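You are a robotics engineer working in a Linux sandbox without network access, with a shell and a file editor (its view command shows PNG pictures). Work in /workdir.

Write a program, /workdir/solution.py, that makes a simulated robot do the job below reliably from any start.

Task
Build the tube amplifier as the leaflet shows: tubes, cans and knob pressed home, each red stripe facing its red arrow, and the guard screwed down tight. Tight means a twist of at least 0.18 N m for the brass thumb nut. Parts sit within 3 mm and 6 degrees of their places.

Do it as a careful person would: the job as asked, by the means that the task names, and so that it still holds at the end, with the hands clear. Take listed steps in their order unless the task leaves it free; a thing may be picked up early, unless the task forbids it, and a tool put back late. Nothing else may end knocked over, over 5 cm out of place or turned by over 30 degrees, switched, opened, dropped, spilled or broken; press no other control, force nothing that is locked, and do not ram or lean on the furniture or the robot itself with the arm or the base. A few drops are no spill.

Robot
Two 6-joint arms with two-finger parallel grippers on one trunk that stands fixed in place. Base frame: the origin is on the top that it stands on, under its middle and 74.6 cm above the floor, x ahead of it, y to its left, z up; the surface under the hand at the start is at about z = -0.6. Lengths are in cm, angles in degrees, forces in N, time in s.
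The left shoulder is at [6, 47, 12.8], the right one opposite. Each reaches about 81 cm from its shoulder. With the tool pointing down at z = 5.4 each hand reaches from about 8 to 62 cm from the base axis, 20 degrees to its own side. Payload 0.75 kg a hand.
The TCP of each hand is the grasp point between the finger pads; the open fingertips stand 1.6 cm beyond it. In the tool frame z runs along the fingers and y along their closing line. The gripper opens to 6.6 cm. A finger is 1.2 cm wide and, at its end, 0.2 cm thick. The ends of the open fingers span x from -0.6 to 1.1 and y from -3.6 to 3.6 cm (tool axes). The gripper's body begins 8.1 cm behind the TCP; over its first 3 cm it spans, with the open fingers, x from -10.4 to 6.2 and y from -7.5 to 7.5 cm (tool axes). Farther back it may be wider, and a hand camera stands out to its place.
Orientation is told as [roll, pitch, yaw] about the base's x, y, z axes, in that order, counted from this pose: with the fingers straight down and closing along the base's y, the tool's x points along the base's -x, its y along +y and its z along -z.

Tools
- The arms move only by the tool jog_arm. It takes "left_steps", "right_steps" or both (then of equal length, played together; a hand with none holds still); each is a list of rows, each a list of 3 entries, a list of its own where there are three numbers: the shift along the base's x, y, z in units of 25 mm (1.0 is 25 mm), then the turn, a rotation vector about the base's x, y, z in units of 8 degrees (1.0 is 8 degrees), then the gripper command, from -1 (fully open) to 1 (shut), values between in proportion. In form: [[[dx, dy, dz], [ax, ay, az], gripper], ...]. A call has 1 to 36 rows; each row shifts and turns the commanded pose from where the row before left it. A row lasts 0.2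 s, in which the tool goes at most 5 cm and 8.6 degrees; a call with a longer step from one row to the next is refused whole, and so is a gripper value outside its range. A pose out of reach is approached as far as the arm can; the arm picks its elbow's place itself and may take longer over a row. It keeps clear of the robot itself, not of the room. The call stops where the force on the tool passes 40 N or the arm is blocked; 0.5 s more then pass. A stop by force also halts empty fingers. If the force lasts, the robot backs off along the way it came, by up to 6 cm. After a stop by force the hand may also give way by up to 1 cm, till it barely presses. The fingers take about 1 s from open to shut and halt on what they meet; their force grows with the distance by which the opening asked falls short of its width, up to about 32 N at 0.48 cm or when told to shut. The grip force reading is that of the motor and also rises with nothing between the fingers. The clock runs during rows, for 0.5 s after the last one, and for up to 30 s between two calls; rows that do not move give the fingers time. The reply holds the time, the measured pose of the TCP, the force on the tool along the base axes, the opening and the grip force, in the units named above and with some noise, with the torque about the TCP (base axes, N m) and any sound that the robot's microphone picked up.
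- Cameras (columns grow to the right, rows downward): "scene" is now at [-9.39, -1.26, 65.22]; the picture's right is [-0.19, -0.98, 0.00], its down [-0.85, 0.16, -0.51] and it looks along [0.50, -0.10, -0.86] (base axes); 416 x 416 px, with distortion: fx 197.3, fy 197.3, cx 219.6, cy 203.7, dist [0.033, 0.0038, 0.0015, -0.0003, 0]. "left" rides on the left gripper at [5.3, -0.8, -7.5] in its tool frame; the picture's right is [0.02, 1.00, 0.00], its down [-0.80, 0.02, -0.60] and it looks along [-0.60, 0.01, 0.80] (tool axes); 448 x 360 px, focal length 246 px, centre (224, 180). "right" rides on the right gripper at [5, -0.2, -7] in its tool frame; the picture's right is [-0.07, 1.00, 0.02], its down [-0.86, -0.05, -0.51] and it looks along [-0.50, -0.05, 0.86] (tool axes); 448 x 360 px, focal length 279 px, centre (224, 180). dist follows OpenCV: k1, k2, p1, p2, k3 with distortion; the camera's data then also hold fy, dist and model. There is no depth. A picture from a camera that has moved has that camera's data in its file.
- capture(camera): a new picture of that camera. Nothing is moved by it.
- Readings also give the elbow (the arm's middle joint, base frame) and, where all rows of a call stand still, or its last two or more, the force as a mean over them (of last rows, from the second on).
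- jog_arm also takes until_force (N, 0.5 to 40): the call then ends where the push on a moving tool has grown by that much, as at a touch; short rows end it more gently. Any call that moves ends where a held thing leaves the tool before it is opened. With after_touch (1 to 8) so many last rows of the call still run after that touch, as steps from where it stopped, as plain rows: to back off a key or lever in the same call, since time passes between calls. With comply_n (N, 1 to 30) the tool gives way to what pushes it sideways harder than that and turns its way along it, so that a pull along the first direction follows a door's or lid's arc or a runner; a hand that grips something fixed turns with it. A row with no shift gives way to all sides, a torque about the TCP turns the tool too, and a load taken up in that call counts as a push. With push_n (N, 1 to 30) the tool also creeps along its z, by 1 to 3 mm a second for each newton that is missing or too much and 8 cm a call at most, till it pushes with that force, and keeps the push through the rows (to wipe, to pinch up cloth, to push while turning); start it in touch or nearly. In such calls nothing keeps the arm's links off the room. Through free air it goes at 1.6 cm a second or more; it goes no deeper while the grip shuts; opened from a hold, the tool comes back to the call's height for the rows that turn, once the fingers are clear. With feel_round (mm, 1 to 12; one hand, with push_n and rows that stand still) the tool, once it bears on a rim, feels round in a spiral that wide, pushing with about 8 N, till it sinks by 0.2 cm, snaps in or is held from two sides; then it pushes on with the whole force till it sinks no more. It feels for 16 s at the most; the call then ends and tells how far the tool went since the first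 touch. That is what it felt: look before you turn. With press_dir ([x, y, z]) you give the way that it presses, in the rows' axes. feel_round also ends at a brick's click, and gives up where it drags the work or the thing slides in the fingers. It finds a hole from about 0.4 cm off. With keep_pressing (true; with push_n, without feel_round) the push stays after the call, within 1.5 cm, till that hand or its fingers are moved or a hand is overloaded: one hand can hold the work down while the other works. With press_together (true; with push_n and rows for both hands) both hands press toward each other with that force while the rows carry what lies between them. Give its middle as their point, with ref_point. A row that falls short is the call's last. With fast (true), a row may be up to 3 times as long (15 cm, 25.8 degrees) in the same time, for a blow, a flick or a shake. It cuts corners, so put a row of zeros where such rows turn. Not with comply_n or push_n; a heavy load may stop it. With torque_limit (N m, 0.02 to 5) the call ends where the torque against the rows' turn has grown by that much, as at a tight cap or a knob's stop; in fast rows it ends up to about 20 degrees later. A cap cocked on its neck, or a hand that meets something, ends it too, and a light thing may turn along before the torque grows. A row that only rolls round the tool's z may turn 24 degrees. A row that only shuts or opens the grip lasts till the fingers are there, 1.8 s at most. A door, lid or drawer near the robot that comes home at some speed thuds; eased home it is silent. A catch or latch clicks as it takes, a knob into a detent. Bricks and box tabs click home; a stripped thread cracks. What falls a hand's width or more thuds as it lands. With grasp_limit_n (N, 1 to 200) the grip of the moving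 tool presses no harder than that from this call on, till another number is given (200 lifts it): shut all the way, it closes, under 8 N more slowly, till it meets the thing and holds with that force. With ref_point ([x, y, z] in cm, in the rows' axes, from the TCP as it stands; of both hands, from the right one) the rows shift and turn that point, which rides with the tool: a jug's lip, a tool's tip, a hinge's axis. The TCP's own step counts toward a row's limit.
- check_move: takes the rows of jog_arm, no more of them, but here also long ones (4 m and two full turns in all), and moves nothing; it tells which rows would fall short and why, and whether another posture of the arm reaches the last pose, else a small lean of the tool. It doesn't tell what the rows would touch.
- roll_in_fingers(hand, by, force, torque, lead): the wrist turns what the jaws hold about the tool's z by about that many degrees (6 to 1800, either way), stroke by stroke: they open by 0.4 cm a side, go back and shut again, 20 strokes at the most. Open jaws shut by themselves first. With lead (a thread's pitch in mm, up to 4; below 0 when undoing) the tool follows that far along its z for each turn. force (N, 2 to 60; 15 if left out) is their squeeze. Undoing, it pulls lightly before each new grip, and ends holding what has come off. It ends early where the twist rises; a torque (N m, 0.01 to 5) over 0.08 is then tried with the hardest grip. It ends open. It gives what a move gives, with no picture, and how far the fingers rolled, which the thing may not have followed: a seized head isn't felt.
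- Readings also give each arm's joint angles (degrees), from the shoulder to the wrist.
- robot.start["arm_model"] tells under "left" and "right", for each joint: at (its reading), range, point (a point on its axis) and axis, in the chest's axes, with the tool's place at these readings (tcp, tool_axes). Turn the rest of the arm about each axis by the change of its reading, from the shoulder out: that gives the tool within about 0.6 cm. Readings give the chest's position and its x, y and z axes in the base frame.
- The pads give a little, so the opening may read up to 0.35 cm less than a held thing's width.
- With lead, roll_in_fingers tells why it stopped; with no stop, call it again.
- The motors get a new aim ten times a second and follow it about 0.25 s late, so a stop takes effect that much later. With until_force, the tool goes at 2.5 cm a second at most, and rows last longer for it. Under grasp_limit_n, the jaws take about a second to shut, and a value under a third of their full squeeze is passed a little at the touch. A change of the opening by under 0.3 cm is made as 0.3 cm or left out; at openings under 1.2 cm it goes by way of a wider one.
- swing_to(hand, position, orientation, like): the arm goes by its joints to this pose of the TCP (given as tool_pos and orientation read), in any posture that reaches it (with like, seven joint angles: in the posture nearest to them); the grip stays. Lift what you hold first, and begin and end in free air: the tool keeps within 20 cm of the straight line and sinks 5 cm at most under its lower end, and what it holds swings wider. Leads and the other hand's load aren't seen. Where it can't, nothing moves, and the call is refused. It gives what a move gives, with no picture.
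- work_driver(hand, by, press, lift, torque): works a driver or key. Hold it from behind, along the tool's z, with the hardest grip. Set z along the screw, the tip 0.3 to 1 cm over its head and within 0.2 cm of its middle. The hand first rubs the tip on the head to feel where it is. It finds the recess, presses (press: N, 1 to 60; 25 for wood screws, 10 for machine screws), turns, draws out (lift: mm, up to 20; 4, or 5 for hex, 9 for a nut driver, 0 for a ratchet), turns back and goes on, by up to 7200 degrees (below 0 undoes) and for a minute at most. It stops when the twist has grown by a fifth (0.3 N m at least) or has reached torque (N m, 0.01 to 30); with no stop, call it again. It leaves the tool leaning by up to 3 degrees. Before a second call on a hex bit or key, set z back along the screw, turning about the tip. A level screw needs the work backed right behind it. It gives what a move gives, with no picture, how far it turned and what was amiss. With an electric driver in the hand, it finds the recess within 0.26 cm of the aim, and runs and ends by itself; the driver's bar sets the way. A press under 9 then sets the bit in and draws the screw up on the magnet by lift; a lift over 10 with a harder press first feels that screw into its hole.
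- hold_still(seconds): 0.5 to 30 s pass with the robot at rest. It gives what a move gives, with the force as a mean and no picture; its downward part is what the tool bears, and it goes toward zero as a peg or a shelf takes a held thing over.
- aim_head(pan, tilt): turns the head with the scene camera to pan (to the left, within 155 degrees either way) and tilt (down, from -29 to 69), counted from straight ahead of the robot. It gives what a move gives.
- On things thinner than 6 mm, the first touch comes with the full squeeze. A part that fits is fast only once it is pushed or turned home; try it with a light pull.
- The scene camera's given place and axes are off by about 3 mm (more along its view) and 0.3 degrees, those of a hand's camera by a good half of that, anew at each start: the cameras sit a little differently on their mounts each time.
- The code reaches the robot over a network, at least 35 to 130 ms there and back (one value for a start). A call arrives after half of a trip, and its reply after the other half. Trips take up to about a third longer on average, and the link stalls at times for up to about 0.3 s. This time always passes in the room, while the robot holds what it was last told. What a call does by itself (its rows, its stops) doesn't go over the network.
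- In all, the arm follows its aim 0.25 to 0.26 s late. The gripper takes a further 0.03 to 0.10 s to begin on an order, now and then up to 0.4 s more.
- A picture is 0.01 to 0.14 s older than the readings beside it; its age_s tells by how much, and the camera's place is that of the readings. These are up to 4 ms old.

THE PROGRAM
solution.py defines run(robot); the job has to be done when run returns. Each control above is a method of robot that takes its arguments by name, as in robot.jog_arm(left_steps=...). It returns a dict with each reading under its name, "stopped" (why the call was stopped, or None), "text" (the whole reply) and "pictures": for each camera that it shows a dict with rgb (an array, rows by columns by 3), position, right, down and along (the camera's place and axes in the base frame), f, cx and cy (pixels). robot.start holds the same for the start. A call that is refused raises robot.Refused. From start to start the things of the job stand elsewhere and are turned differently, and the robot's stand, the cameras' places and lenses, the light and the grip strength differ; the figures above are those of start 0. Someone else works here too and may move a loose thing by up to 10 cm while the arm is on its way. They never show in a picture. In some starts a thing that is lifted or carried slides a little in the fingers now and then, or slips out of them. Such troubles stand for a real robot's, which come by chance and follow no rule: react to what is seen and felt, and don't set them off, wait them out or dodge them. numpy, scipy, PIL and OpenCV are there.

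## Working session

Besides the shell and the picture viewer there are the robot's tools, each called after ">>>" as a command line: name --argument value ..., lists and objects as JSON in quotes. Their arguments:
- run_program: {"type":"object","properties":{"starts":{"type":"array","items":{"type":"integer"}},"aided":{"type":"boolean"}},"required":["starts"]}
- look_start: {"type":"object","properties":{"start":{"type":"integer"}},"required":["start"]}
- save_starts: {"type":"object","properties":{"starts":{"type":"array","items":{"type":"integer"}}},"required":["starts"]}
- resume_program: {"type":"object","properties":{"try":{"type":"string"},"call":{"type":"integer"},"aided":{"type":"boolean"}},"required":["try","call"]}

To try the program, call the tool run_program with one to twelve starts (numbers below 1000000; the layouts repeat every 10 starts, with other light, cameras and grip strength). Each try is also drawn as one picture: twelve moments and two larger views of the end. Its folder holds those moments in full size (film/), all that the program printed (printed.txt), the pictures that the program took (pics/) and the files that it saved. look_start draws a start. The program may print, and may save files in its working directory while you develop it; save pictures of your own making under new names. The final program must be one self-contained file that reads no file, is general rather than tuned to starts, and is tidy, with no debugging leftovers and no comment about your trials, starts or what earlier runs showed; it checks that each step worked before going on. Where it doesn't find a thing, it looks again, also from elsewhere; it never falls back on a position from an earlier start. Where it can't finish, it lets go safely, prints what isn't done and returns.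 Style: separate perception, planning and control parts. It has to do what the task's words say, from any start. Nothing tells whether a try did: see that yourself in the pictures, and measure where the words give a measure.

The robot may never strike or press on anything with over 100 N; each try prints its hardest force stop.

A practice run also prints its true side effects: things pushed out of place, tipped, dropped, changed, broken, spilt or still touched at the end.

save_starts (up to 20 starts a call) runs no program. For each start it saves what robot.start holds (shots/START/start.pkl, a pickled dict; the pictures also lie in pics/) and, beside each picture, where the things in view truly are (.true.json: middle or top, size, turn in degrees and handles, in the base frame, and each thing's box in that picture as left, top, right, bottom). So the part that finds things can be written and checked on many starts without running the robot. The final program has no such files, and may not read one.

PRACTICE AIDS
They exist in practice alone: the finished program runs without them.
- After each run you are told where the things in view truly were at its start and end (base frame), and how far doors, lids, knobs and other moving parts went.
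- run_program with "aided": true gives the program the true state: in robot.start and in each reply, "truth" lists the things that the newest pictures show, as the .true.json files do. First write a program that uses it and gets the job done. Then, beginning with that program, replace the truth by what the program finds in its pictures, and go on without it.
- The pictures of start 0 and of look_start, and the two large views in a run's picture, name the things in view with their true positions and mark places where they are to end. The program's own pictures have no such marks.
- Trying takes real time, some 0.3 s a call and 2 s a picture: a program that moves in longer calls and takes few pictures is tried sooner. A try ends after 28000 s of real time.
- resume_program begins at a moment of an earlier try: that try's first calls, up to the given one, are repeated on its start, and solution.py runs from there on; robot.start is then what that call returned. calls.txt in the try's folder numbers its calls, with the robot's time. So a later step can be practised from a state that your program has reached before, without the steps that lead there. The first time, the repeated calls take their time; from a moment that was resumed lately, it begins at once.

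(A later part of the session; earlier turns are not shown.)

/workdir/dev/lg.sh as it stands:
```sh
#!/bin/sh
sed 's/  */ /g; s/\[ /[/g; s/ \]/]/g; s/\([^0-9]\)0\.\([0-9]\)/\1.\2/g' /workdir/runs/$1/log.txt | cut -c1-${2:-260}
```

>>> run_program --starts '[0,2,3,9]' --aided true

```text
start 0: the program ran to its end; ended at 1690 s after 482 calls; force stops 12, the hardest at 65 N; side effects: none; picture: runs/017_start0/film.png
truly, at the start (base frame, cm): amplifier chassis middle [41.1, -12.3, 8.8], turned 102.0 degrees; guard pillar middle [47.3, -33.2, 5.5], turned -23.0 degrees; guard pillar middle [49.8, -38.2, 5.5], turned 105.0 degrees; tube guard middle [28.2, -37.3, 2.0], turned 92.0 degrees; large vacuum tube middle [45.4, 13.1, 1.9], turned 160.0 degrees; large vacuum tube middle [41.4, 25.6, 1.9], turned -1.0 degrees; small vacuum tube middle [23.5, 0.7, 1.4], turned -48.0 degrees; small vacuum tube middle [18.9, 14.1, 0.4], turned 175.0 degrees; capacitor can middle [48.6, 7.9, 1.6], turned 26.0 degrees; capacitor can middle [24.8, -8.6, 1.6], turned 79.0 degrees; brass thumb nut middle [24.0, -43.5, 1.2], turned -147.0 degrees; brass thumb nut middle [20.5, -14.8, 0.2], turned -1.0 degrees; volume knob middle [15.7, 18.8, 0.3], turned 43.0 degrees; amplifier project board middle [38.1, -10.8, 0.9], turned -88.0 degrees; amplifier leaflet middle [66.6, 5.3, 12.3], turned -90.0 degrees; duster middle [33.9, -66.9, 0.9], its own corners [[28.1, -65.1, 0.6], [29.0, -73.2, -0.5], [41.8, -60.1, -0.5], [36.3, -53.1, -0.3]], 32% lying open
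truly, at the end (base frame, cm): amplifier chassis middle [37.1, -16.9, 8.8], turned 81.0 degrees; guard pillar middle [39.3, -6.4, 10.5], turned -12.0 degrees; guard pillar middle [36.0, -27.4, 10.5], turned 78.0 degrees; tube guard middle [37.7, -17.0, 15.9], turned 81.0 degrees; large vacuum tube middle [45.3, 13.4, 1.9], turned 159.0 degrees; large vacuum tube middle [41.3, 26.0, 1.9], turned -2.0 degrees; small vacuum tube middle [23.4, 1.1, 1.4], turned -49.0 degrees; small vacuum tube middle [18.9, 14.1, 0.4], turned 175.0 degrees; capacitor can middle [48.6, 8.3, 1.6], turned 26.0 degrees; capacitor can middle [24.8, -8.1, 1.6], turned 79.0 degrees; brass thumb nut middle [23.8, -43.1, 1.2], turned -147.0 degrees; brass thumb nut middle [36.0, -27.5, 17.5], turned -11.0 degrees; volume knob middle [15.7, 18.8, 0.3], turned 43.0 degrees; purple band t-shirt middle [30.9, 48.5, 3.8], its own corners (two of the hem, then the upper outer ends) [[17.9, 48.1, -0.1], [31.6, 51.0, -0.4], [21.1, 35.9, -0.5], [22.8, 54.6, -0.5]], the middle of its top edge [43.9, 46.1, -0.1], 13% lying open; duster middle [33.9, -66.9, 0.9], its own corners [[28.1, -65.1, 0.6], [29.0, -73.2, -0.5], [41.8, -60.1, -0.5], [36.3, -53.1, -0.3]], 32% lying open

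start 2: the program ran to its end; ended at 3444 s after 1209 calls; force stops 1, the hardest at 40 N; side effects: none; picture: runs/017_start2/film.png
truly, at the start (base frame, cm): amplifier chassis middle [40.1, 6.2, 8.4], turned -95.0 degrees; guard pillar middle [42.8, -17.5, 5.3], turned 75.0 degrees; guard pillar middle [41.1, -22.3, 5.3], turned 106.0 degrees; tube guard middle [24.6, -18.4, 2.1], turned 86.0 degrees; large vacuum tube middle [44.3, 28.0, 1.9], turned -92.0 degrees; large vacuum tube middle [47.9, 36.8, 1.9], turned 128.0 degrees; small vacuum tube middle [20.5, 18.2, 0.8], turned -106.0 degrees; small vacuum tube middle [26.8, 18.9, 1.5], turned -173.0 degrees; capacitor can middle [42.2, 23.6, 1.7], turned -29.0 degrees; capacitor can middle [19.6, 26.8, 0.8], turned 109.0 degrees; brass thumb nut middle [15.3, 0.1, 0.3], turned 156.0 degrees; brass thumb nut middle [26.1, 1.9, 1.3], turned 43.0 degrees; volume knob middle [22.0, 6.0, 1.4], turned -142.0 degrees; amplifier project board middle [37.0, 5.2, 1.0], turned -95.0 degrees
truly, at the end (base frame, cm): amplifier chassis middle [40.2, 7.5, 8.4], turned -94.0 degrees; guard pillar middle [39.0, -2.4, 10.0], turned 63.0 degrees; guard pillar middle [40.5, 17.5, 10.0], turned 35.0 degrees; tube guard middle [39.7, 7.6, 15.0], turned 86.0 degrees; large vacuum tube middle [44.1, 27.6, 1.9], turned -92.0 degrees; large vacuum tube middle [48.0, 36.6, 2.0], turned 128.0 degrees; small vacuum tube middle [20.2, 18.1, 0.8], turned -110.0 degrees; small vacuum tube middle [26.9, 18.6, 1.5], turned -173.0 degrees; capacitor can middle [42.2, 23.3, 1.7], turned -29.0 degrees; capacitor can middle [19.6, 26.8, 0.8], turned 109.0 degrees; brass thumb nut middle [39.0, -2.4, 16.0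], turned 114.0 degrees; brass thumb nut middle [40.4, 17.5, 16.0], turned 99.0 degrees; volume knob middle [22.0, 5.7, 1.4], turned -142.0 degrees; duster middle [26.3, -50.0, 1.1], its own corners [[20.7, -47.5, 0.8], [20.6, -55.7, -0.3], [34.8, -44.2, -0.3], [30.2, -36.6, -0.2]], 32% lying open; purple band t-shirt middle [36.8, 64.9, 4.0], its own corners (two of the hem, then the upper outer ends) [[23.8, 66.1, 0.0], [37.8, 67.3, -0.2], [25.5, 53.6, -0.3], [29.5, 72.0, -0.3]], the middle of its top edge [49.3, 61.0, 0.1], 13% lying open

start 3: the program ran to its end; ended at 1189 s after 513 calls; force stops 0; side effects: none; picture: runs/017_start3/film.png
truly, at the start (base frame, cm): amplifier chassis middle [37.6, 17.2, 8.7], turned -92.0 degrees; guard pillar middle [40.2, -2.8, 5.5], turned 65.0 degrees; guard pillar middle [43.8, -11.2, 5.5], turned -150.0 degrees; tube guard middle [22.9, -8.1, 2.0], turned 88.0 degrees; large vacuum tube middle [43.7, 54.0, 1.9], turned -40.0 degrees; large vacuum tube middle [45.5, 43.7, 1.9], turned 22.0 degrees; small vacuum tube middle [21.6, 24.9, 1.4], turned -79.0 degrees; small vacuum tube middle [17.3, 56.2, 0.5], turned 149.0 degrees; capacitor can middle [39.8, 32.8, 1.6], turned -24.0 degrees; capacitor can middle [20.1, 20.5, 1.6], turned -100.0 degrees; brass thumb nut middle [15.6, -8.4, 0.2], turned 134.0 degrees; brass thumb nut middle [14.1, 7.7, 0.2], turned -42.0 degrees; volume knob middle [16.1, 31.7, 0.3], turned -7.0 degrees; duster middle [26.3, -38.4, 0.9], its own corners [[20.6, -36.1, 0.7], [20.9, -44.2, -0.5], [34.7, -32.1, -0.5], [29.7, -24.7, -0.3]], 32% lying open; amplifier project board middle [34.7, 17.3, 0.9], turned -92.0 degrees
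truly, at the end (base frame, cm): amplifier chassis middle [37.7, 17.2, 8.7], turned -92.0 degrees; guard pillar middle [40.2, -2.8, 5.5], turned 65.0 degrees; guard pillar middle [43.8, -11.2, 5.5], turned -150.0 degrees; tube guard middle [22.9, -8.1, 2.0], turned 88.0 degrees; large vacuum tube middle [37.1, 14.5, 9.6], turned -92.0 degrees; large vacuum tube middle [37.3, 19.9, 9.6], turned -93.0 degrees; small vacuum tube middle [37.5, 24.2, 8.5], turned -14.0 degrees; small vacuum tube middle [36.9, 10.2, 8.5], turned -37.0 degrees; capacitor can middle [42.3, 8.6, 8.2], turned -147.0 degrees; capacitor can middle [43.0, 25.3, 8.2], turned 84.0 degrees; brass thumb nut middle [15.6, -8.4, 0.2], turned 134.0 degrees; brass thumb nut middle [14.1, 7.7, 0.2], turned -42.0 degrees; volume knob middle [31.8, 17.4, 6.5], turned 37.0 degrees; duster middle [26.3, -38.4, 0.9], its own corners [[20.6, -36.1, 0.7], [20.9, -44.2, -0.5], [34.7, -32.1, -0.5], [29.7, -24.7, -0.3]], 32% lying open; purple band t-shirt middle [32.0, 77.0, 3.8], its own corners (two of the hem, then the upper outer ends) [[19.0, 77.6, -0.1], [32.9, 79.4, -0.4], [21.2, 65.2, -0.5], [24.4, 83.7, -0.5]], the middle of its top edge [44.7, 73.6, -0.1], 13% lying open; amplifier project board middle [34.7, 17.3, 0.9], turned -92.0 degrees

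start 9: the program ran to its end; ended at 1641 s after 738 calls; force stops 0; side effects: none; picture: runs/017_start9/film.png
truly, at the start (base frame, cm): amplifier chassis middle [39.0, -3.4, 8.7], turned -91.0 degrees; guard pillar middle [44.2, -22.4, 5.6], turned 106.0 degrees; guard pillar middle [39.4, -28.9, 5.6], turned 22.0 degrees; tube guard middle [23.5, -26.3, 2.4], turned 62.0 degrees; large vacuum tube middle [36.9, 11.3, 2.2], turned -99.0 degrees; large vacuum tube middle [39.5, 25.4, 2.2], turned 173.0 degrees; small vacuum tube middle [22.9, 7.2, 1.8], turned -15.0 degrees; small vacuum tube middle [17.0, 6.5, 0.9], turned -78.0 degrees; capacitor can middle [43.3, 16.7, 2.0], turned 149.0 degrees; capacitor can middle [18.5, 24.7, 1.1], turned -165.0 degrees; brass thumb nut middle [27.4, -32.4, 1.6], turned 9.0 degrees; brass thumb nut middle [12.8, -29.9, 0.6], turned 105.0 degrees; volume knob middle [16.5, 15.3, 0.7], turned -159.0 degrees; amplifier project board middle [35.1, -2.0, 1.3], turned -93.0 degrees; amplifier leaflet middle [63.9, 13.3, 12.6], turned -95.0 degrees
truly, at the end (base frame, cm): amplifier chassis middle [39.0, -3.3, 8.7], turned -91.0 degrees; guard pillar middle [44.2, -22.4, 5.6], turned 106.0 degrees; guard pillar middle [39.4, -28.9, 5.6], turned 22.0 degrees; tube guard middle [23.5, -26.3, 2.4], turned 62.0 degrees; large vacuum tube middle [38.5, -5.9, 9.6], turned -90.0 degrees; large vacuum tube middle [38.6, -0.7, 9.6], turned -90.0 degrees; small vacuum tube middle [38.5, -10.0, 8.5], turned -15.0 degrees; small vacuum tube middle [38.6, 3.4, 8.5], turned -16.0 degrees; capacitor can middle [43.6, -11.4, 8.3], turned -147.0 degrees; capacitor can middle [18.5, 24.7, 1.1], turned -165.0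 degrees; brass thumb nut middle [27.4, -32.4, 1.6], turned 9.0 degrees; brass thumb nut middle [12.8, -29.9, 0.6], turned 105.0 degrees; volume knob middle [33.4, -3.3, 6.6], turned 24.0 degrees; purple band t-shirt middle [31.8, 56.8, 4.2], its own corners (two of the hem, then the upper outer ends) [[18.8, 57.4, 0.3], [32.7, 59.2, 0.1], [21.0, 45.0, 0.0], [24.2, 63.6, 0.0]], the middle of its top edge [44.5, 53.3, 0.4], 13% lying open; duster middle [25.5, -58.5, 1.4], its own corners [[19.8, -56.2, 1.1], [20.0, -64.4, -0.1], [33.8, -52.3, -0.1], [28.9, -44.9, 0.1]], 32% lying open
```

```bash
cd /workdir; sh dev/lg.sh 017_start0 200 | grep -v ' at \|shut\|take:\|seating cost\|found\| hold' | head -64
```

```text
== pillar by V1 74 172.7 0
 confirm 1.03 [.83 .44 .12] 6
 pick .7 right 45@[.0,.1,3.4] 3.4 [49.52 -38.17 .55]
 chassis [-.04 0. .01 -.02 .01 .09] 1.0 74
 hover [.08 .04 12.29] T[.2 .1 12.2] t1 y-1
 sink 1:203/2 1:171/16 2:158/9 2:100/19 2:46/18 2:-1/15 [0. 1. 5.]
 sunk 1.61 [-.04 -.21 10.21] T[.1 -.1 10.] t2 y-2
 sink -0:90/2 0:65/5 0:37/3 0:8/2 [-0. -1. 6.]
 released T[.1 .1 -0.] t0 y-4
 confirm .85 [.04 .01 -.03] 0
== pillar by V4 119 298.6 8
 confirm 1.06 [.01 -.1 .07] 0
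 pick .8 right 45@[.0,.1,3.4] 3.4 [47.04 -33.17 .46]
 chassis [-.06 .02 -0. -0. -0. .05] 1.0 36
 hover [-.02 .03 12.34] T[.1 0. 12.3] t0 y-95
 sink 1:198/10 0:144/8 0:123/10 0:84/12 1:71/5 1:43/4 1:-5/12 [-7. -5. -0.]
 sunk 1.65 [-.06 -.1 10.17] T[-0. -.1 10.1] t1 y-94
 sink -0:86/5 -0:56/4 -0:21/5 0:5/4 [2. 0. 5.]
 released T[-0. 0. -0.] t0 y-94
 confirm .89 [-.02 .05 -.11] 0
== guard 160 384.3 16
 confirm .79 [.04 -.05 -.03] 0
 pick .4 right 0@[.0,.0,.3] 6.0 [27.91 -37.26 1.77]
 chassis [0. .02 .01 0. -0. -.04] 1.0 18
 hover [.02 -.02 2.05] T[0. 0. 2.] t0 y0
 sink 0:179/2 0:150/5 1:127/10 3:119/5 5:106/4 5:56/16 7:21/15 9:-1/12 [-4. -4. -3.]
 sunk 1.59 [-.06 -.13 .05] T[-.1 -.1 0.] t0 y0
 released T[-.1 -.1 0.] t0 y0
 confirm .54 [-.1 -.1 -.05] 1
== thumb nut by V1 192 443.2 24
 confirm .74 [0. -.05 -.04] 3
 pick 1.2 right 0@[.0,-.0,1.4] 4.6 [20.38 -14.65 -.66]
 chassis [-.04 .02 .05 -.02 -.01 .04] 1.0 78
 hover [.01 -.02 1.57] T[-.1 .1 1.8] t2 y74
 sink -0:124/4 -0:96/4 0:72/1 1:43/7 3:33/6 6:32/5 [3. 1. 12.]
 sunk .77 [.09 -.01 .33] T[-0. .1 .6] t0 y72
 start -130 [-.13 -.1 .27] .07 T[-0. .1 .6] t0 y-58
 released T[-0. .1 .6] t0 y-58
 stroke right 180 -130 0@[.0,-.0,1.4]
 turn -152 -.07 9.2 T[-0. .1 .6] t0 y-32
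 turn 123 -.08 32.3 T[-0. -0. .6] t0 y-86
 turn -152 -.03 9.8 T[-0. -0. .6] t0 y-61
 turn 124 .0 32.0 T[-0. -0. .6] t0 y-116
 turn -153 -.05 9.7 T[-0. -0. .6] t0 y-91
 turn 124 -.07 32.3 T[-.1 -0. .6] t0 y-145
 turn -153 -.07 9.1 T[-.1 .1 .5] t0 y-122
 turn 123 -.09 32.2 T[-.2 -0. .5] t0 y-177
 turn -153 -.06 9.7 T[-.1 -0. .5] t0 y-151
 turn 124 -.06 31.8 T[-.2 .2 .8] t1 y155
 turn -153 -.03 9.8 T[-.1 -0. .5] t0 y179
 turn 124 -.02 32.9 T[-.1 -0. .5] t0 y124
 turn -152 -.01 10.0 T[-.1 -0. .5] t0 y148
 turn 125 -.09 31.5 T[-.3 -0. .5] t0 y97
 turn -152 -.05 10.0 T[-.3 -0. .5] t0 y120
 turn 124 -.07 31.7 T[-.2 -0. .5] t0 y65
SETBACK 437 30 the thumb nut by V1 is not home
 confirm .79 [-.03 -.21 .43] 3
 confirm 1.02 [0. .07 .01] 5
 pick .8 right 0@[-.0,-.0,1.4] 4.6 [43.5 -22.61 16.6]
 chassis [-.13 -.29 .03 0. .01 .01] .21 61
 set down [11. 0. -.57]
SETBACK 461 38 the thumb nut has slipped from the right hand
GIVEUP the thumb nut by V1 could not be fitted
== thumb nut by V4 462 1653.4 38
```

```bash
cd /workdir && sh dev/lg.sh 017_start0 300 | grep '#' | awk 'NR<=3 || NR>=9' | cut -c1-170 | head -12; echo; sh dev/lg.sh 017_start2 220 | grep -v '^ at \|^ shut\|take:\|seating cost\|found\| hold' | sed -n '/== thumb nut by V1/,$p' | awk '/^ turn/{printf "%s|", substr($0,7); next} /^ #/{printf "#"; next} {print}' | cut -c1-1500 | head -24
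```

```text
 # 227 jog_arm 524.8 right hand out of reach, approached as far as the arm can: row 5 (row 5: joint 6 at its end (1 is at the shoulder); short by .2 cm and 7.0 degrees)
 # 229 jog_arm 526.9 right hand out of reach, approached as far as the arm can: row 1 (row 1: joint 6 at its end (1 is at the shoulder); short by .5 cm and 5.0 degrees)
 # 252 jog_arm 659.2 right hand out of reach, approached as far as the arm can: row 5 (row 5: joint 6 at its end (1 is at the shoulder); short by .2 cm and 7.0 degrees)
 # 332 jog_arm 1071.9 right hand out of reach, approached as far as the arm can: row 5 (row 5: joint 6 at its end (1 is at the shoulder); short by .3 cm and 7.0 degrees)
 # 334 jog_arm 1073.9 right hand out of reach, approached as far as the arm can: row 1 (row 1: joint 6 at its end (1 is at the shoulder); short by .6 cm and 5.0 degrees)
 # 359 jog_arm 1205.9 right hand out of reach, approached as far as the arm can: row 5 (row 5: joint 6 at its end (1 is at the shoulder); short by .3 cm and 7.0 degrees)
 # 361 jog_arm 1208.0 right hand out of reach, approached as far as the arm can: row 1 (row 1: joint 6 at its end (1 is at the shoulder); short by .7 cm and 5.0 degrees)
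 # 385 jog_arm 1338.5 right hand out of reach, approached as far as the arm can: row 5 (row 5: joint 6 at its end (1 is at the shoulder); short by .1 cm and 6.0 degrees)
 # 387 jog_arm 1340.5 right hand out of reach, approached as far as the arm can: row 1 (row 1: joint 6 at its end (1 is at the shoulder); short by .6 cm and 5.0 degrees)
 # 412 jog_arm 1475.3 right hand out of reach, approached as far as the arm can: row 5 (row 5: joint 6 at its end (1 is at the shoulder); short by .2 cm and 7.0 degrees)
 # 414 jog_arm 1477.6 right hand out of reach, approached as far as the arm can: row 1 (row 1: joint 6 at its end (1 is at the shoulder); short by .7 cm and 5.0 degrees)
 # 458 jog_arm 1644.5 stops so far: 1, the hardest at 40 N | stopped in row 3 (right hand): the force on the tool passed its limit at 40 N (the readings are from after th

== thumb nut by V1 201 469.0 24
 confirm 1.22 [-.04 .05 .01] 5
 pick .9 left 0@[.0,.0,1.4] 4.4 [26.77 2.1 .51]
 chassis [.03 .01 .04 -.01 -.02 -.02] .98 111
 hover [-.01 -.02 1.54] T[-.2 0. 1.8] t3 y-61
 sink -1:113/7 1:102/5 2:84/4 1:42/6 4:41/6 7:35/7 [8. -9. 18.]
 sunk .67 [.06 0. .33] T[0. 0. .6] t0 y-68
 start -180 [-.14 .03 .29] .08 T[0. 0. .6] t0 y109
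 released T[0. 0. .6] t0 y109
 stroke left 180 -110 0@[.0,-.0,1.4]
#-134 -.04 10.2 T[0. 0. .6] t0 y152|131 -.08 28.9 T[0. 0. .6] t0 y114|-110 .06 11.3 T[.1 0. .5] t0 y176|#-134 -.05 9.9 T[.1 0. .5] t0 y-141|130 -.06 29.0 T[.2 0. .5] t0 y174|#-134 -.02 10.9 T[.1 0. .5] t0 y-148|130 .1 29.3 T[0. 0. .5] t0 y107|-109 .06 11.0 T[.1 0. .4] t0 y176|-109 .05 10.3 T[0. 0. .3] t0 y-93|#-134 -.09 10.6 T[0. 0. .3] t0 y-32|130 -.06 29.4 T[.3 0. .3] t0 y-94|#-134 -.07 10.5 T[-.1 0. .3] t0 y-29|130 -.07 28.0 T[.1 0. .3] t0 y-125|-109 .12 9.9 T[0. 0. .2] t0 y-63|-109 .08 10.5 T[0. 0. .2] t0 y27|-109 .03 10.4 T[0. 0. .1] t0 y146|-109 .09 10.9 T[-.1 0. 0.] t0 y-123|SETBACK 426 30 the thumb nut by V1 is not home
 confirm 1.07 [.33 .48 .12] 4
 confirm 1.15 [.01 0. -.04] 1
 pick .8 left 0@[.0,-.0,1.4] 4.4 [41.49 17.02 15.25]
## chassis [.03 -.03 0. -0. .01 .07] .45 38
####### hover [-.07 -.05 1.53] T[-.2 -.7 1.8] t5 y-156
### sink 1:134/30 3:127/36 6:125/38 [13. -9. -9.]
# sunk -.23 [.12 .33 1.23] T[-.1 -.5 1.4] t4 y-155
#SETBACK 459 38 the thumb nut has slipped from the left hand
## confirm 1.12 [-.2 1.35 .14] 4
## confirm 1.13 [.05 .11 .05] 6
 pick .8 left 0@[.0,-.0,1.4] 4.4 [41. 18.01 15.37]
######SETBACK 475 43 the thumb nut has slipped from the left hand
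GIVEUP the thumb nut by V1 could not be fitted
```

```bash
cd /workdir; cat build.sh; wc -l src/*.py; cat src/85_fitting.py
```

```text
#!/bin/sh
cd /workdir
python3 - "$@" <<'PY'
import sys, glob
parts=[open(f).read().strip('\n') for f in sorted(glob.glob('src/*.py'))+sys.argv[1:]]
open('solution.py','w').write('\n\n\n'.join(parts)+'\n')
open('dev/lib.py','w').write('\n\n\n'.join(parts[:len(glob.glob('src/*.py'))])+'\n')
compile(open('solution.py').read(),'solution.py','exec')
PY
    23 src/00_head.py
   188 src/10_geometry.py
   140 src/20_shapes.py
    48 src/22_robot.py
   270 src/24_kit.py
    23 src/25_seats.py
    84 src/26_world.py
   186 src/30_vision.py
   248 src/32_finding.py
    71 src/35_calibration.py
    78 src/50_routes.py
   297 src/52_grasps.py
   206 src/60_control.py
    37 src/62_rig.py
   240 src/70_lookout.py
   182 src/80_handling.py
   137 src/85_fitting.py
    82 src/90_assembly.py
  2540 total
# ======================================================================================
# Control: putting parts into their seats and fastening them
# ======================================================================================

class Fitter:
    HOVER = 0.5
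    PUSH = {"press": 16, "rest": 7, "screw": 5}      # how hard a part is led into its seat
    PRESS = 42                                       # how hard it is then pressed home, at most
    SNUG, TIGHT = 0.12, 0.26                         # N m

    def __init__(self, handler):
        self.handler = handler
        self.rig, self.lookout, self.planner, self.world = handler.rig, handler.lookout, handler.planner, handler.world

    def line_up(self, arm, seat):
        """Brings the held part over its seat; returns its pose in the seat as this hand sees it."""
        for last_try in (False, True):
            goal = self.planner.seating(arm, seat).pose
            self.rig.park(self.rig.other(arm))
            self.rig.reach(arm, shift(z=seat.entry + 1.8) @ goal @ arm.grip)
            view = self.lookout.look(arm)
            drift = self.lookout.drift(view)
            show(view, [arm.load.kind, CHASSIS], [arm.load.pose, self.world.chassis], "hover")  #dev
            if not seat.kind.slender:
                self.lookout.measure_hold(arm, [view])
            if drift is not None:
                return shift_by(origin(drift @ goal - goal) * [1, 1, 0]) @ goal
            if last_try:
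                return goal
            self.rig.park(arm)
            self.lookout.find_chassis_again(self.rig.other(arm))

    def lower(self, arm, seat, goal):
        """Lowers the held part into the mouth of its seat. False if it stays on the rim."""
        entry = self.world.scale * seat.entry
        hover, depth = shift(z=entry + self.HOVER) @ goal @ arm.grip, min(entry, 1.6)
        arm.glide(hover, speed=0.5, rest=3)
        arm.settle(hover, apply(inverse(arm.grip), self.world.scale * seat.kind.leads().mean(0)))
        log("  hover", rel(arm, goal)[:3], true_state(arm.robot, arm.load))  #dev
        sunk = depth - arm.sink(shift(z=entry - depth - origin(arm.load.pose - goal)[2]) @ arm.pose,
                                self.PUSH[seat.fastening])
        log("  sunk", round(sunk, 2), rel(arm, goal)[:3], true_state(arm.robot, arm.load))  #dev
        return arm.snapped or sunk > {"press": 0.3, "rest": 0.7, "screw": 0.0}[seat.fastening]

    def insert(self, arm, seat):
        """Puts the held part into its seat and lets go of it."""
        part, goal = arm.load, self.line_up(arm, seat)
        for offset in ((0, 0), (0.22, 0), (-0.11, 0.19), (-0.11, -0.19)):
            if self.lower(arm, seat, shift(*offset) @ goal):
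                break
            arm.glide(shift(z=1.2) @ arm.pose, speed=0.5, rest=2)
        else:
            raise Setback(f"the {seat.name} did not go in")
        part.fast = arm.snapped and seat.fastening == "press"
        if seat.entry > 3:
            arm.glide(shift(z=0.9) @ goal @ arm.grip, speed=0.7, rest=2)
            arm.sink(goal @ arm.grip, 4)
        entered, opening = shift(z=origin(part.pose - goal)[2]) @ goal, arm.opening + 1.1
        arm.load, part.seat, part.pose = None, seat, goal
        if seat.fastening == "screw":
            last = self.planner.stroke(arm, part, entered, arm.grip, opening)[1]
            self.swing(arm, entered, arm.grip, last, push=4, torque_limit=self.SNUG)
            log("    start", last, origin(arm.pose @ inverse(arm.grip) - goal), self.felt, true_state(arm.robot, part))  #dev
            arm.set_opening(opening)
            self.swing(arm, entered, arm.grip, 0)
        self.handler.let_go(arm, opening)
        log("  released", true_state(arm.robot, part))  #dev

    def secure(self, part):
        """Makes sure that a part in its seat is home, by the means that the seat calls for."""
        if not part.fast:
            {"press": self.press_home, "rest": self.check_rest, "screw": self.screw_down}[part.seat.fastening](part)
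        if not part.fast:
            raise Setback(f"the {part.seat.name} is not home", part)

    def check_rest(self, part):
        part.fast = self.lookout.confirm(part) and self.world.misplacement(part, part.seat) < 0.45

    def come_at(self, pick, back):
        """Takes a hand to `back` cm in front of its place on a seated part."""
        if np.isinf(pick.cost):
            raise Setback("no hand can get at a part in its seat")
        self.rig.park(self.rig.other(pick.arm))
        pick.arm.set_opening(pick.opening)
        self.rig.reach(pick.arm, pick.part.pose @ pick.grip @ shift(z=-back))

    def press_home(self, part):
        """Presses on the part's top with the fingertips, ever harder, till it snaps in."""
        top = self.world.scale * (part.kind.length - (0.15 if part.kind.wires else 0)) * Z
        holds = np.concatenate([turn("z", np.arange(0, 360, 15)) @ grip_pose(top, lean, 0) for lean in range(-30, 31, 5)])
        pick = self.planner.access(part, holds, 0.8)
        self.come_at(pick, 2.2)
        arm, tool = pick.arm, part.pose @ pick.grip
        log("  top", arm.hand, desc(pick.grip))  #dev
        arm.glide(shift(z=1.1) @ tool, speed=0.4, rest=3)
        arm.settle(shift(z=1.1) @ tool, FINGER[0, 0] * Z, tolerance=0.08)
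        height = arm.sink(tool, self.PRESS, enough=-0.8)
        part.fast = arm.snapped
        arm.glide(arm.pose @ shift(z=-3), speed=0.6)
        log("  pressed", true_state(arm.robot, part))  #dev

    def swing(self, arm, pose, grip, angle, speed=4.5, push=None, **options):
        """Takes the hand round a part's axis to an angle. False if it was stopped on the way."""
        q = arm.kinematics.joints(pose @ turn("z", np.arange(-360, 361)) @ grip)
        present = np.nanargmin(effort(q - arm.q) + (np.abs(np.arange(-360, 361)) > 185)) - 360
        way = arm.kinematics.joints(pose @ turn("z", np.linspace(present, angle, 40)[1:]) @ grip)
        free = arm.follow(way, speed, 2, push and push * arm.give(), **options)
        self.felt = arm.torque[2]  #dev
        arm.relax()
        return free

    def screw_down(self, part):
        """Runs the nut down with a light grip, stroke by stroke, then tightens it slowly with a firm one."""
        pick = self.planner.turning(part)
        self.come_at(pick, 4.0)
        _, _, arm, grip, opening = pick
        pose = shift(z=0.15) @ part.pose
        first, last = self.planner.stroke(arm, part, part.pose, grip, opening)
        log("  stroke", arm.hand, first, last, desc(grip))  #dev
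        arm.glide(pose @ grip, speed=0.6, rest=2)
        snug = False
        for _ in range(14 * 360 // max(first - last, 30)):
            self.swing(arm, pose, grip, first)
            arm.settle(pose @ turn("z", first) @ grip, tolerance=0.1, tries=2)
            arm.set_opening(0.0, grasp_limit_n=200 if snug else 12)
            if arm.opening < 1.5:
                arm.set_opening(opening)
                break
            if snug:
                part.fast = not self.swing(arm, pose, grip, max(first - 50, last), 0.7, 2, torque_limit=self.TIGHT)
            snug = not snug and not self.swing(arm, pose, grip, last, push=3, torque_limit=self.SNUG)
            log("    turn", round(heading((inverse(pose) @ arm.pose @ inverse(grip))[:3, 0])), self.felt, arm.reply[arm.hand + "_grip_force"], true_state(arm.robot, part))  #dev
            arm.set_opening(opening, grasp_limit_n=200)
            if part.fast:
                break
        self.swing(arm, pose, grip, 0)
        self.handler.let_go(arm, opening)
```

```bash
cd /workdir; cat src/60_control.py; cat src/90_assembly.py
```

```text
# ======================================================================================
# Control: moving the soft arms accurately
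# ======================================================================================

class Arm:
    """Drives one arm along joint paths, making up for the sag and the friction of its joints."""

    STIFFNESS = np.radians([43.0, 265.0, 227.0, 10.6, 37.0, 10.4])     # N m for a degree
    FRICTION = np.array([0.13, 0.50, 0.37, 0.07, 0.16, 0.11])          # degrees
    FRICTION_BY_LOAD = np.array([0.0, 0.075, 0.0, 0.25, 0.2, 0.0])     # degrees for a N m
    SAG = np.array([0.0, 0.26, 0.25, 0.0, 0.04, 0.0])
    SAG_BY_LOAD = np.array([0.0, 0.184, 0.0, 0.52, 0.39, 0.0])

    def __init__(self, robot, hand):
        self.robot, self.hand = robot, hand
        self.kinematics = Kinematics(hand, robot.start)
        self.load = self.grip = None     # the part in the fingers, and the tool's pose in its frame
        self.snapped = False             # something was heard to snap in during the last sinking
        self.read(robot.start)
        picture = robot.start["pictures"].get(hand) or robot.capture(camera=hand)["pictures"][hand]
        self.colour_gains = np.ones(3)
        self.given_mount = inverse(self.kinematics.tool(self.motors)) @ camera_pose(picture)
        self.mount = self.given_mount
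        self.sense = np.zeros(6)         # the way in which each joint last moved
        self.course = self.q             # the joint angles last aimed at
        self.strain = None               # while the tool bears on something: how far the aim lies beyond them
        self.asked_opening = self.opening
        self.at_rest = True

    def read(self, reply):
        """Takes the motor angles that best agree with the rounded readings of joints and tool."""
        motors = np.delete(np.array(reply[self.hand + "_joint angles"], float), 2)
        attitude = Rotation.from_euler("xyz", reply[self.hand + "_orientation"], degrees=True)
        tool = self.kinematics.tool(motors)
        spin = attitude * Rotation.from_matrix(np.diag([-1.0, 1.0, -1.0]) @ tool[:3, :3].T)
        weights = np.repeat([1 / 0.01, 1 / np.radians(0.03)], 3)
        errors = np.r_[reply[self.hand + "_tool_pos"] - origin(tool), spin.as_rotvec()] * weights
        rows = np.radians(self.kinematics.jacobian(motors)) * weights[:, None]
        self.motors = motors + np.linalg.solve(rows.T @ rows + np.eye(6) / 0.03 ** 2, rows.T @ errors)
        self.opening = reply[self.hand + "_opening"]
        self.torque = np.array(reply[self.hand + "_ft_torque"])
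        self.snapped |= "snap" in str(reply.get("heard"))
        self.reply = reply  #dev
        if self.load:
            self.load.pose = self.pose @ inverse(self.grip)
            if self.opening < 0.8:
                part, self.load = self.load, None
                raise Setback(f"the {part.kind.name} has slipped from the {self.hand} hand", part)

    def hold(self, part):
        """Notes that the part, at its present pose, rides with the tool."""
        self.load, self.grip = part, inverse(part.pose) @ self.pose

    @property
    def q(self):
        return self.motors + self.kinematics.offset

    @property
    def pose(self):
        return self.kinematics.tool(self.q)

    def camera(self, q):
        return self.kinematics.tool(q) @ self.mount

    def aim(self, q, sense):
        """The motor aim under which joints that move in this sense come to rest at q."""
        load = self.kinematics.weight_torques(q)
        return (q - self.kinematics.offset - self.SAG - self.SAG_BY_LOAD * load
                + sense * (self.FRICTION + self.FRICTION_BY_LOAD * np.abs(load)))

    def rows(self, aims):
        poses = self.kinematics.tool(np.array(aims))
        shifts = np.diff(origin(poses), axis=0) / 2.5
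        turns = untwist(poses[1:] @ inverse(poses[:-1]))[:, 3:] / 8.0
        grip = float(np.clip(1 - 2 * self.asked_opening / FULL_OPENING, -1, 1))
        return [[a.tolist(), b.tolist(), grip] for a, b in zip(shifts, turns)]

    def admits(self, tools):
        """Whether the robot would let the arm go through these tool poses."""
        stations = self.kinematics.joints(np.array(tools)) - self.kinematics.offset
        rows = self.rows([*np.linspace(self.motors, stations[0], 8), *stations[1:]])
        return "fall short" not in self.robot.check_move(**{self.hand + "_steps": rows})["text"]

    def send(self, aims, **options):
        """Jogs from the first aim through the others. Returns False if the robot cut the move short."""
        rows = []
        for step, spin, grip in self.rows(aims):
            pieces = int(max(norm(step) / 1.9, norm(spin) / 1.03)) + 1
            rows += [[np.divide(step, pieces).tolist(), np.divide(spin, pieces).tolist(), grip]] * pieces
        for first in range(0, len(rows), 36):
            reply = self.robot.jog_arm(**{self.hand + "_steps": rows[first:first + 36]}, **options)
            stopped = reply["stopped"] or "out of reach" in reply["text"]
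            if stopped:
                self.sense, self.strain = np.zeros(6), None
            self.read(reply)
            if stopped:
                return False
        return True

    def paced(self, knots, speed):
        """One set of joint angles for each row, easing in and out, at `speed` cm a row at most."""
        dense = np.concatenate([np.linspace(a, b, 24, endpoint=False) for a, b in zip(knots, knots[1:])]
                               + [knots[-1:]])
        poses = self.kinematics.tool(dense)
        steps = untwist(inverse(poses[:-1]) @ poses[1:])
        lengths = np.maximum.reduce([norm(steps[:, :3]), norm(steps[:, 3:]) / 1.8,
                                     np.abs(np.diff(dense, axis=0)).max(1) / 2.2])
        way = np.r_[0, np.cumsum(lengths + 1e-9)]
        count = int(np.ceil(way[-1] / speed + (1.3 if way[-1] > speed / 2 else 0)))
        shares = np.minimum.reduce([np.ones(count), 0.6 * np.arange(1, count + 1), 0.37 * np.arange(count, 0, -1)])
        stations = np.cumsum(shares) / shares.sum() * way[-1]
        return np.column_stack([np.interp(stations, way, angles) for angles in dense.T])

    def follow(self, waypoints, speed=3.5, rest=0, strain=None, **options):
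        """Goes through joint waypoints, then stays for `rest` rows.

        A move with a strain is one in touch with something: the motors' aim ends so far beyond the
        last waypoint, and the next move starts from that aim.
        """
        start, former = (self.q, np.zeros(6)) if self.strain is None else (self.course, self.strain)
        path = np.array([start, *self.paced(np.array([start, *waypoints]), speed)])
        senses = [self.sense]
        for change in np.diff(path, axis=0):
            senses.append(np.where(np.abs(change) > 0.004, np.sign(change), senses[-1]))
        strains = np.linspace(former, np.zeros(6) if strain is None else strain, len(path))
        aims = list(self.aim(path, np.array(senses)) + strains)
        self.sense, self.course, self.strain, self.at_rest = senses[-1], path[-1], strain, rest >= 3
        return self.send(aims + aims[-1:] * rest, **options)

    def glide(self, target, speed=1.0, rest=0):
        """Goes straight to a tool pose."""
        self.relax()
        step = untwist(inverse(self.pose) @ target)
        count = int(np.ceil(max(norm(step[:3]), norm(step[3:]) / 3) + 1e-6))
        path = self.kinematics.joints(self.pose @ twist(np.outer(np.arange(1, count + 1) / count, step)))
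        if (self.kinematics.slack(path).min() < -3 or np.abs(np.diff([self.q, *path], axis=0)).max() > 40
                or not self.follow(path, speed, rest)):
            raise Setback(f"the {self.hand} arm could not go straight to its goal")

    def give(self):
        """The strain under which the tool presses straight down with one newton."""
        return -self.kinematics.jacobian(self.q)[2] / 100 / self.STIFFNESS

    def sink(self, tool, force, enough=0.1):
        """Lets the tool down toward a pose step by step, till it is no more than `enough` above it,
        something snaps in, or it bears down with the force. Returns how far above the pose it ends."""
        give = self.give()
        softness = -np.radians(give) @ self.kinematics.jacobian(self.q)[2]
        height = level = aimed = origin(self.pose - tool)[2]
        aside, self.snapped, free = np.zeros(3), False, True
        trace = []  #dev
        while free and height > enough and height - aimed < force * softness and not self.snapped:
            aimed -= 0.3 + min(0.3 * max(height - aimed, 0), 4 * softness)
            level = min(level, max(aimed, height - 0.3))
            q, bent = self.kinematics.joints(shift_by([level * Z, level * Z - aside]) @ tool)
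            free = self.follow([q], 0.15, 2, np.nan_to_num(bent - q) + give * (level - aimed) / softness)
            miss = origin(self.pose - tool)
            height = miss[2]
            aside[:2] = np.clip(aside[:2] + 0.8 * unit(miss[:2]) * max(norm(miss[:2]) - 0.08, 0), -0.8, 0.8)
            trace.append(f"{(height - aimed) / softness:.0f}:{100 * height:.0f}/{100 * norm(miss[:2]):.0f}")  #dev
        log("    sink", *trace[-12:], "snap" * self.snapped, np.round(self.reply[self.hand + "_force"]))  #dev
        self.relax()
        return height

    def relax(self):
        """Takes the aim back to where the tool is, so that it presses no more."""
        if self.strain is not None:
            aims = np.linspace(self.aim(self.course, self.sense) + self.strain, self.aim(self.q, 0), 4)
            self.sense, self.strain = np.zeros(6), None
            self.send([*aims, aims[-1]])

    def settle(self, target, point=np.zeros(3), tolerance=0.05, tries=6):
        """Creeps till a point of the tool is within the tolerance of where the target pose has it."""
        for _ in range(tries):
            miss = apply(target, point) - apply(self.pose, point)
            lean = untwist(target @ inverse(self.pose))[3:]
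            if norm(miss * [1, 1, 0.5]) < tolerance and norm(lean) < 0.5 + 4 * tolerance:
                return
            self.follow([self.q + self.nudge(miss, lean, apply(self.pose, point))], rest=3)

    def nudge(self, miss, lean, point):
        """A small change of the joints that corrects the tool, reversing as few of them as it can."""
        jacobian = self.kinematics.jacobian(self.q, point)
        weights = np.array([1, 1, 0.5, 0.12, 0.12, 0.12])
        rows = np.vstack([np.radians(jacobian[:3]), jacobian[3:]]) * weights[:, None]
        wanted = np.r_[miss, lean] * weights
        options = []
        for moving in itertools.product((0.0, 1.0), repeat=6):
            used = rows * moving
            change = np.linalg.solve(used.T @ used + 1e-3 * np.eye(6), used.T @ wanted)
            doubt = moving * (0.02 + 0.15 * self.FRICTION * (change * self.sense <= 0))
            options.append((np.sum((used @ change - wanted) ** 2) + np.sum((rows * doubt) ** 2), change))
        return min(options, key=lambda option: option[0])[1]

    def set_opening(self, opening, **options):
        self.asked_opening = opening
        self.at_rest = True
        return self.send([self.motors] * 3, **options)

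    def look(self):
        """A picture from the hand's camera, with the arm at rest."""
        if not self.at_rest:
            self.read(self.robot.hold_still(seconds=0.6))
            self.at_rest = True
        picture = self.robot.capture(camera=self.hand)["pictures"][self.hand]
        return View(picture, self.camera(self.q), self.colour_gains)
# ======================================================================================
# The job
# ======================================================================================

class Assembly:
    ATTEMPTS = 6

    def __init__(self, robot):
        self.rig = Rig(robot)
        self.lookout = Lookout(self.rig)
        self.mishaps = Setback, robot.Refused
        self.world = self.handler = self.fitter = None

    def prepare(self):
        for arm in self.rig.arms.values():
            arm.follow([PARKED])
        TAG[0] = "cal"  #dev
        self.lookout.find_work()
        TAG[0] = "survey"  #dev
        self.lookout.find_parts()
        self.world = self.rig.world
        self.handler = Handler(self.rig, self.lookout, Planner(list(self.rig.arms.values()), self.world))
        self.fitter = Fitter(self.handler)

    def fill(self, seat):
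        """Gets a part home in this seat, recovering from setbacks."""
        TAG[0] = seat.name; log("==", seat.name, self.rig.robot.n, self.rig.robot.clock, len(_SHOWN))  #dev
        doubtful = None
        for attempt in range(self.ATTEMPTS):
            try:
                if doubtful:
                    self.trace(doubtful, seat)
                    doubtful = None
                if attempt in (2, 4):
                    self.handler.empty_hands()
                if not self.world.occupant(seat):
                    self.fitter.insert(self.handler.bring(seat), seat)
                return self.fitter.secure(self.world.occupant(seat))
            except self.mishaps as mishap:
                print(f"{seat.name}: {mishap}")
                log("SETBACK", self.rig.robot.n, len(_SHOWN), mishap)  #dev
                doubtful = getattr(mishap, "part", None) or doubtful
        raise Setback(f"the {seat.name} could not be fitted")

    def trace(self, part, seat):
        """Finds out what has become of a part that was meant for the seat."""
        world = self.world
        if part not in world.parts:
            return
        if norm(origin(part.pose - world.seat_pose(seat))[:2]) < 1.5:
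            part.pose = world.seat_pose(seat)
            if self.lookout.confirm(part):
                part.seat = seat if world.misplacement(part, seat) < 0.45 else None
                return
        self.lookout.search_near(part)

    def withdraw(self):
        """Sets down what is still held and takes both hands away from the work."""
        steps = [self.handler.empty_hands] if self.handler else []
        steps += [lambda arm=arm: self.rig.park(arm) for arm in self.rig.arms.values() if self.rig.world]
        for step in steps:
            try:
                step()
            except self.mishaps as mishap:
                print(f"While withdrawing: {mishap}")

    def unfinished(self):
        done = [part.seat for part in self.world.parts if part.fast] if self.world else []
        return [seat.name for seat in SEATS if not any(seat is other for other in done)]


def run(robot):
    assembly = Assembly(robot)
    try:
        assembly.prepare()
        for seat in SEATS:
            assembly.fill(seat)
    except assembly.mishaps as mishap:
        print(f"Giving up: {mishap}")
    assembly.withdraw()
    unfinished = assembly.unfinished()
    print("Not done: " + ", ".join(unfinished) if unfinished else "The amplifier is built.")
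```

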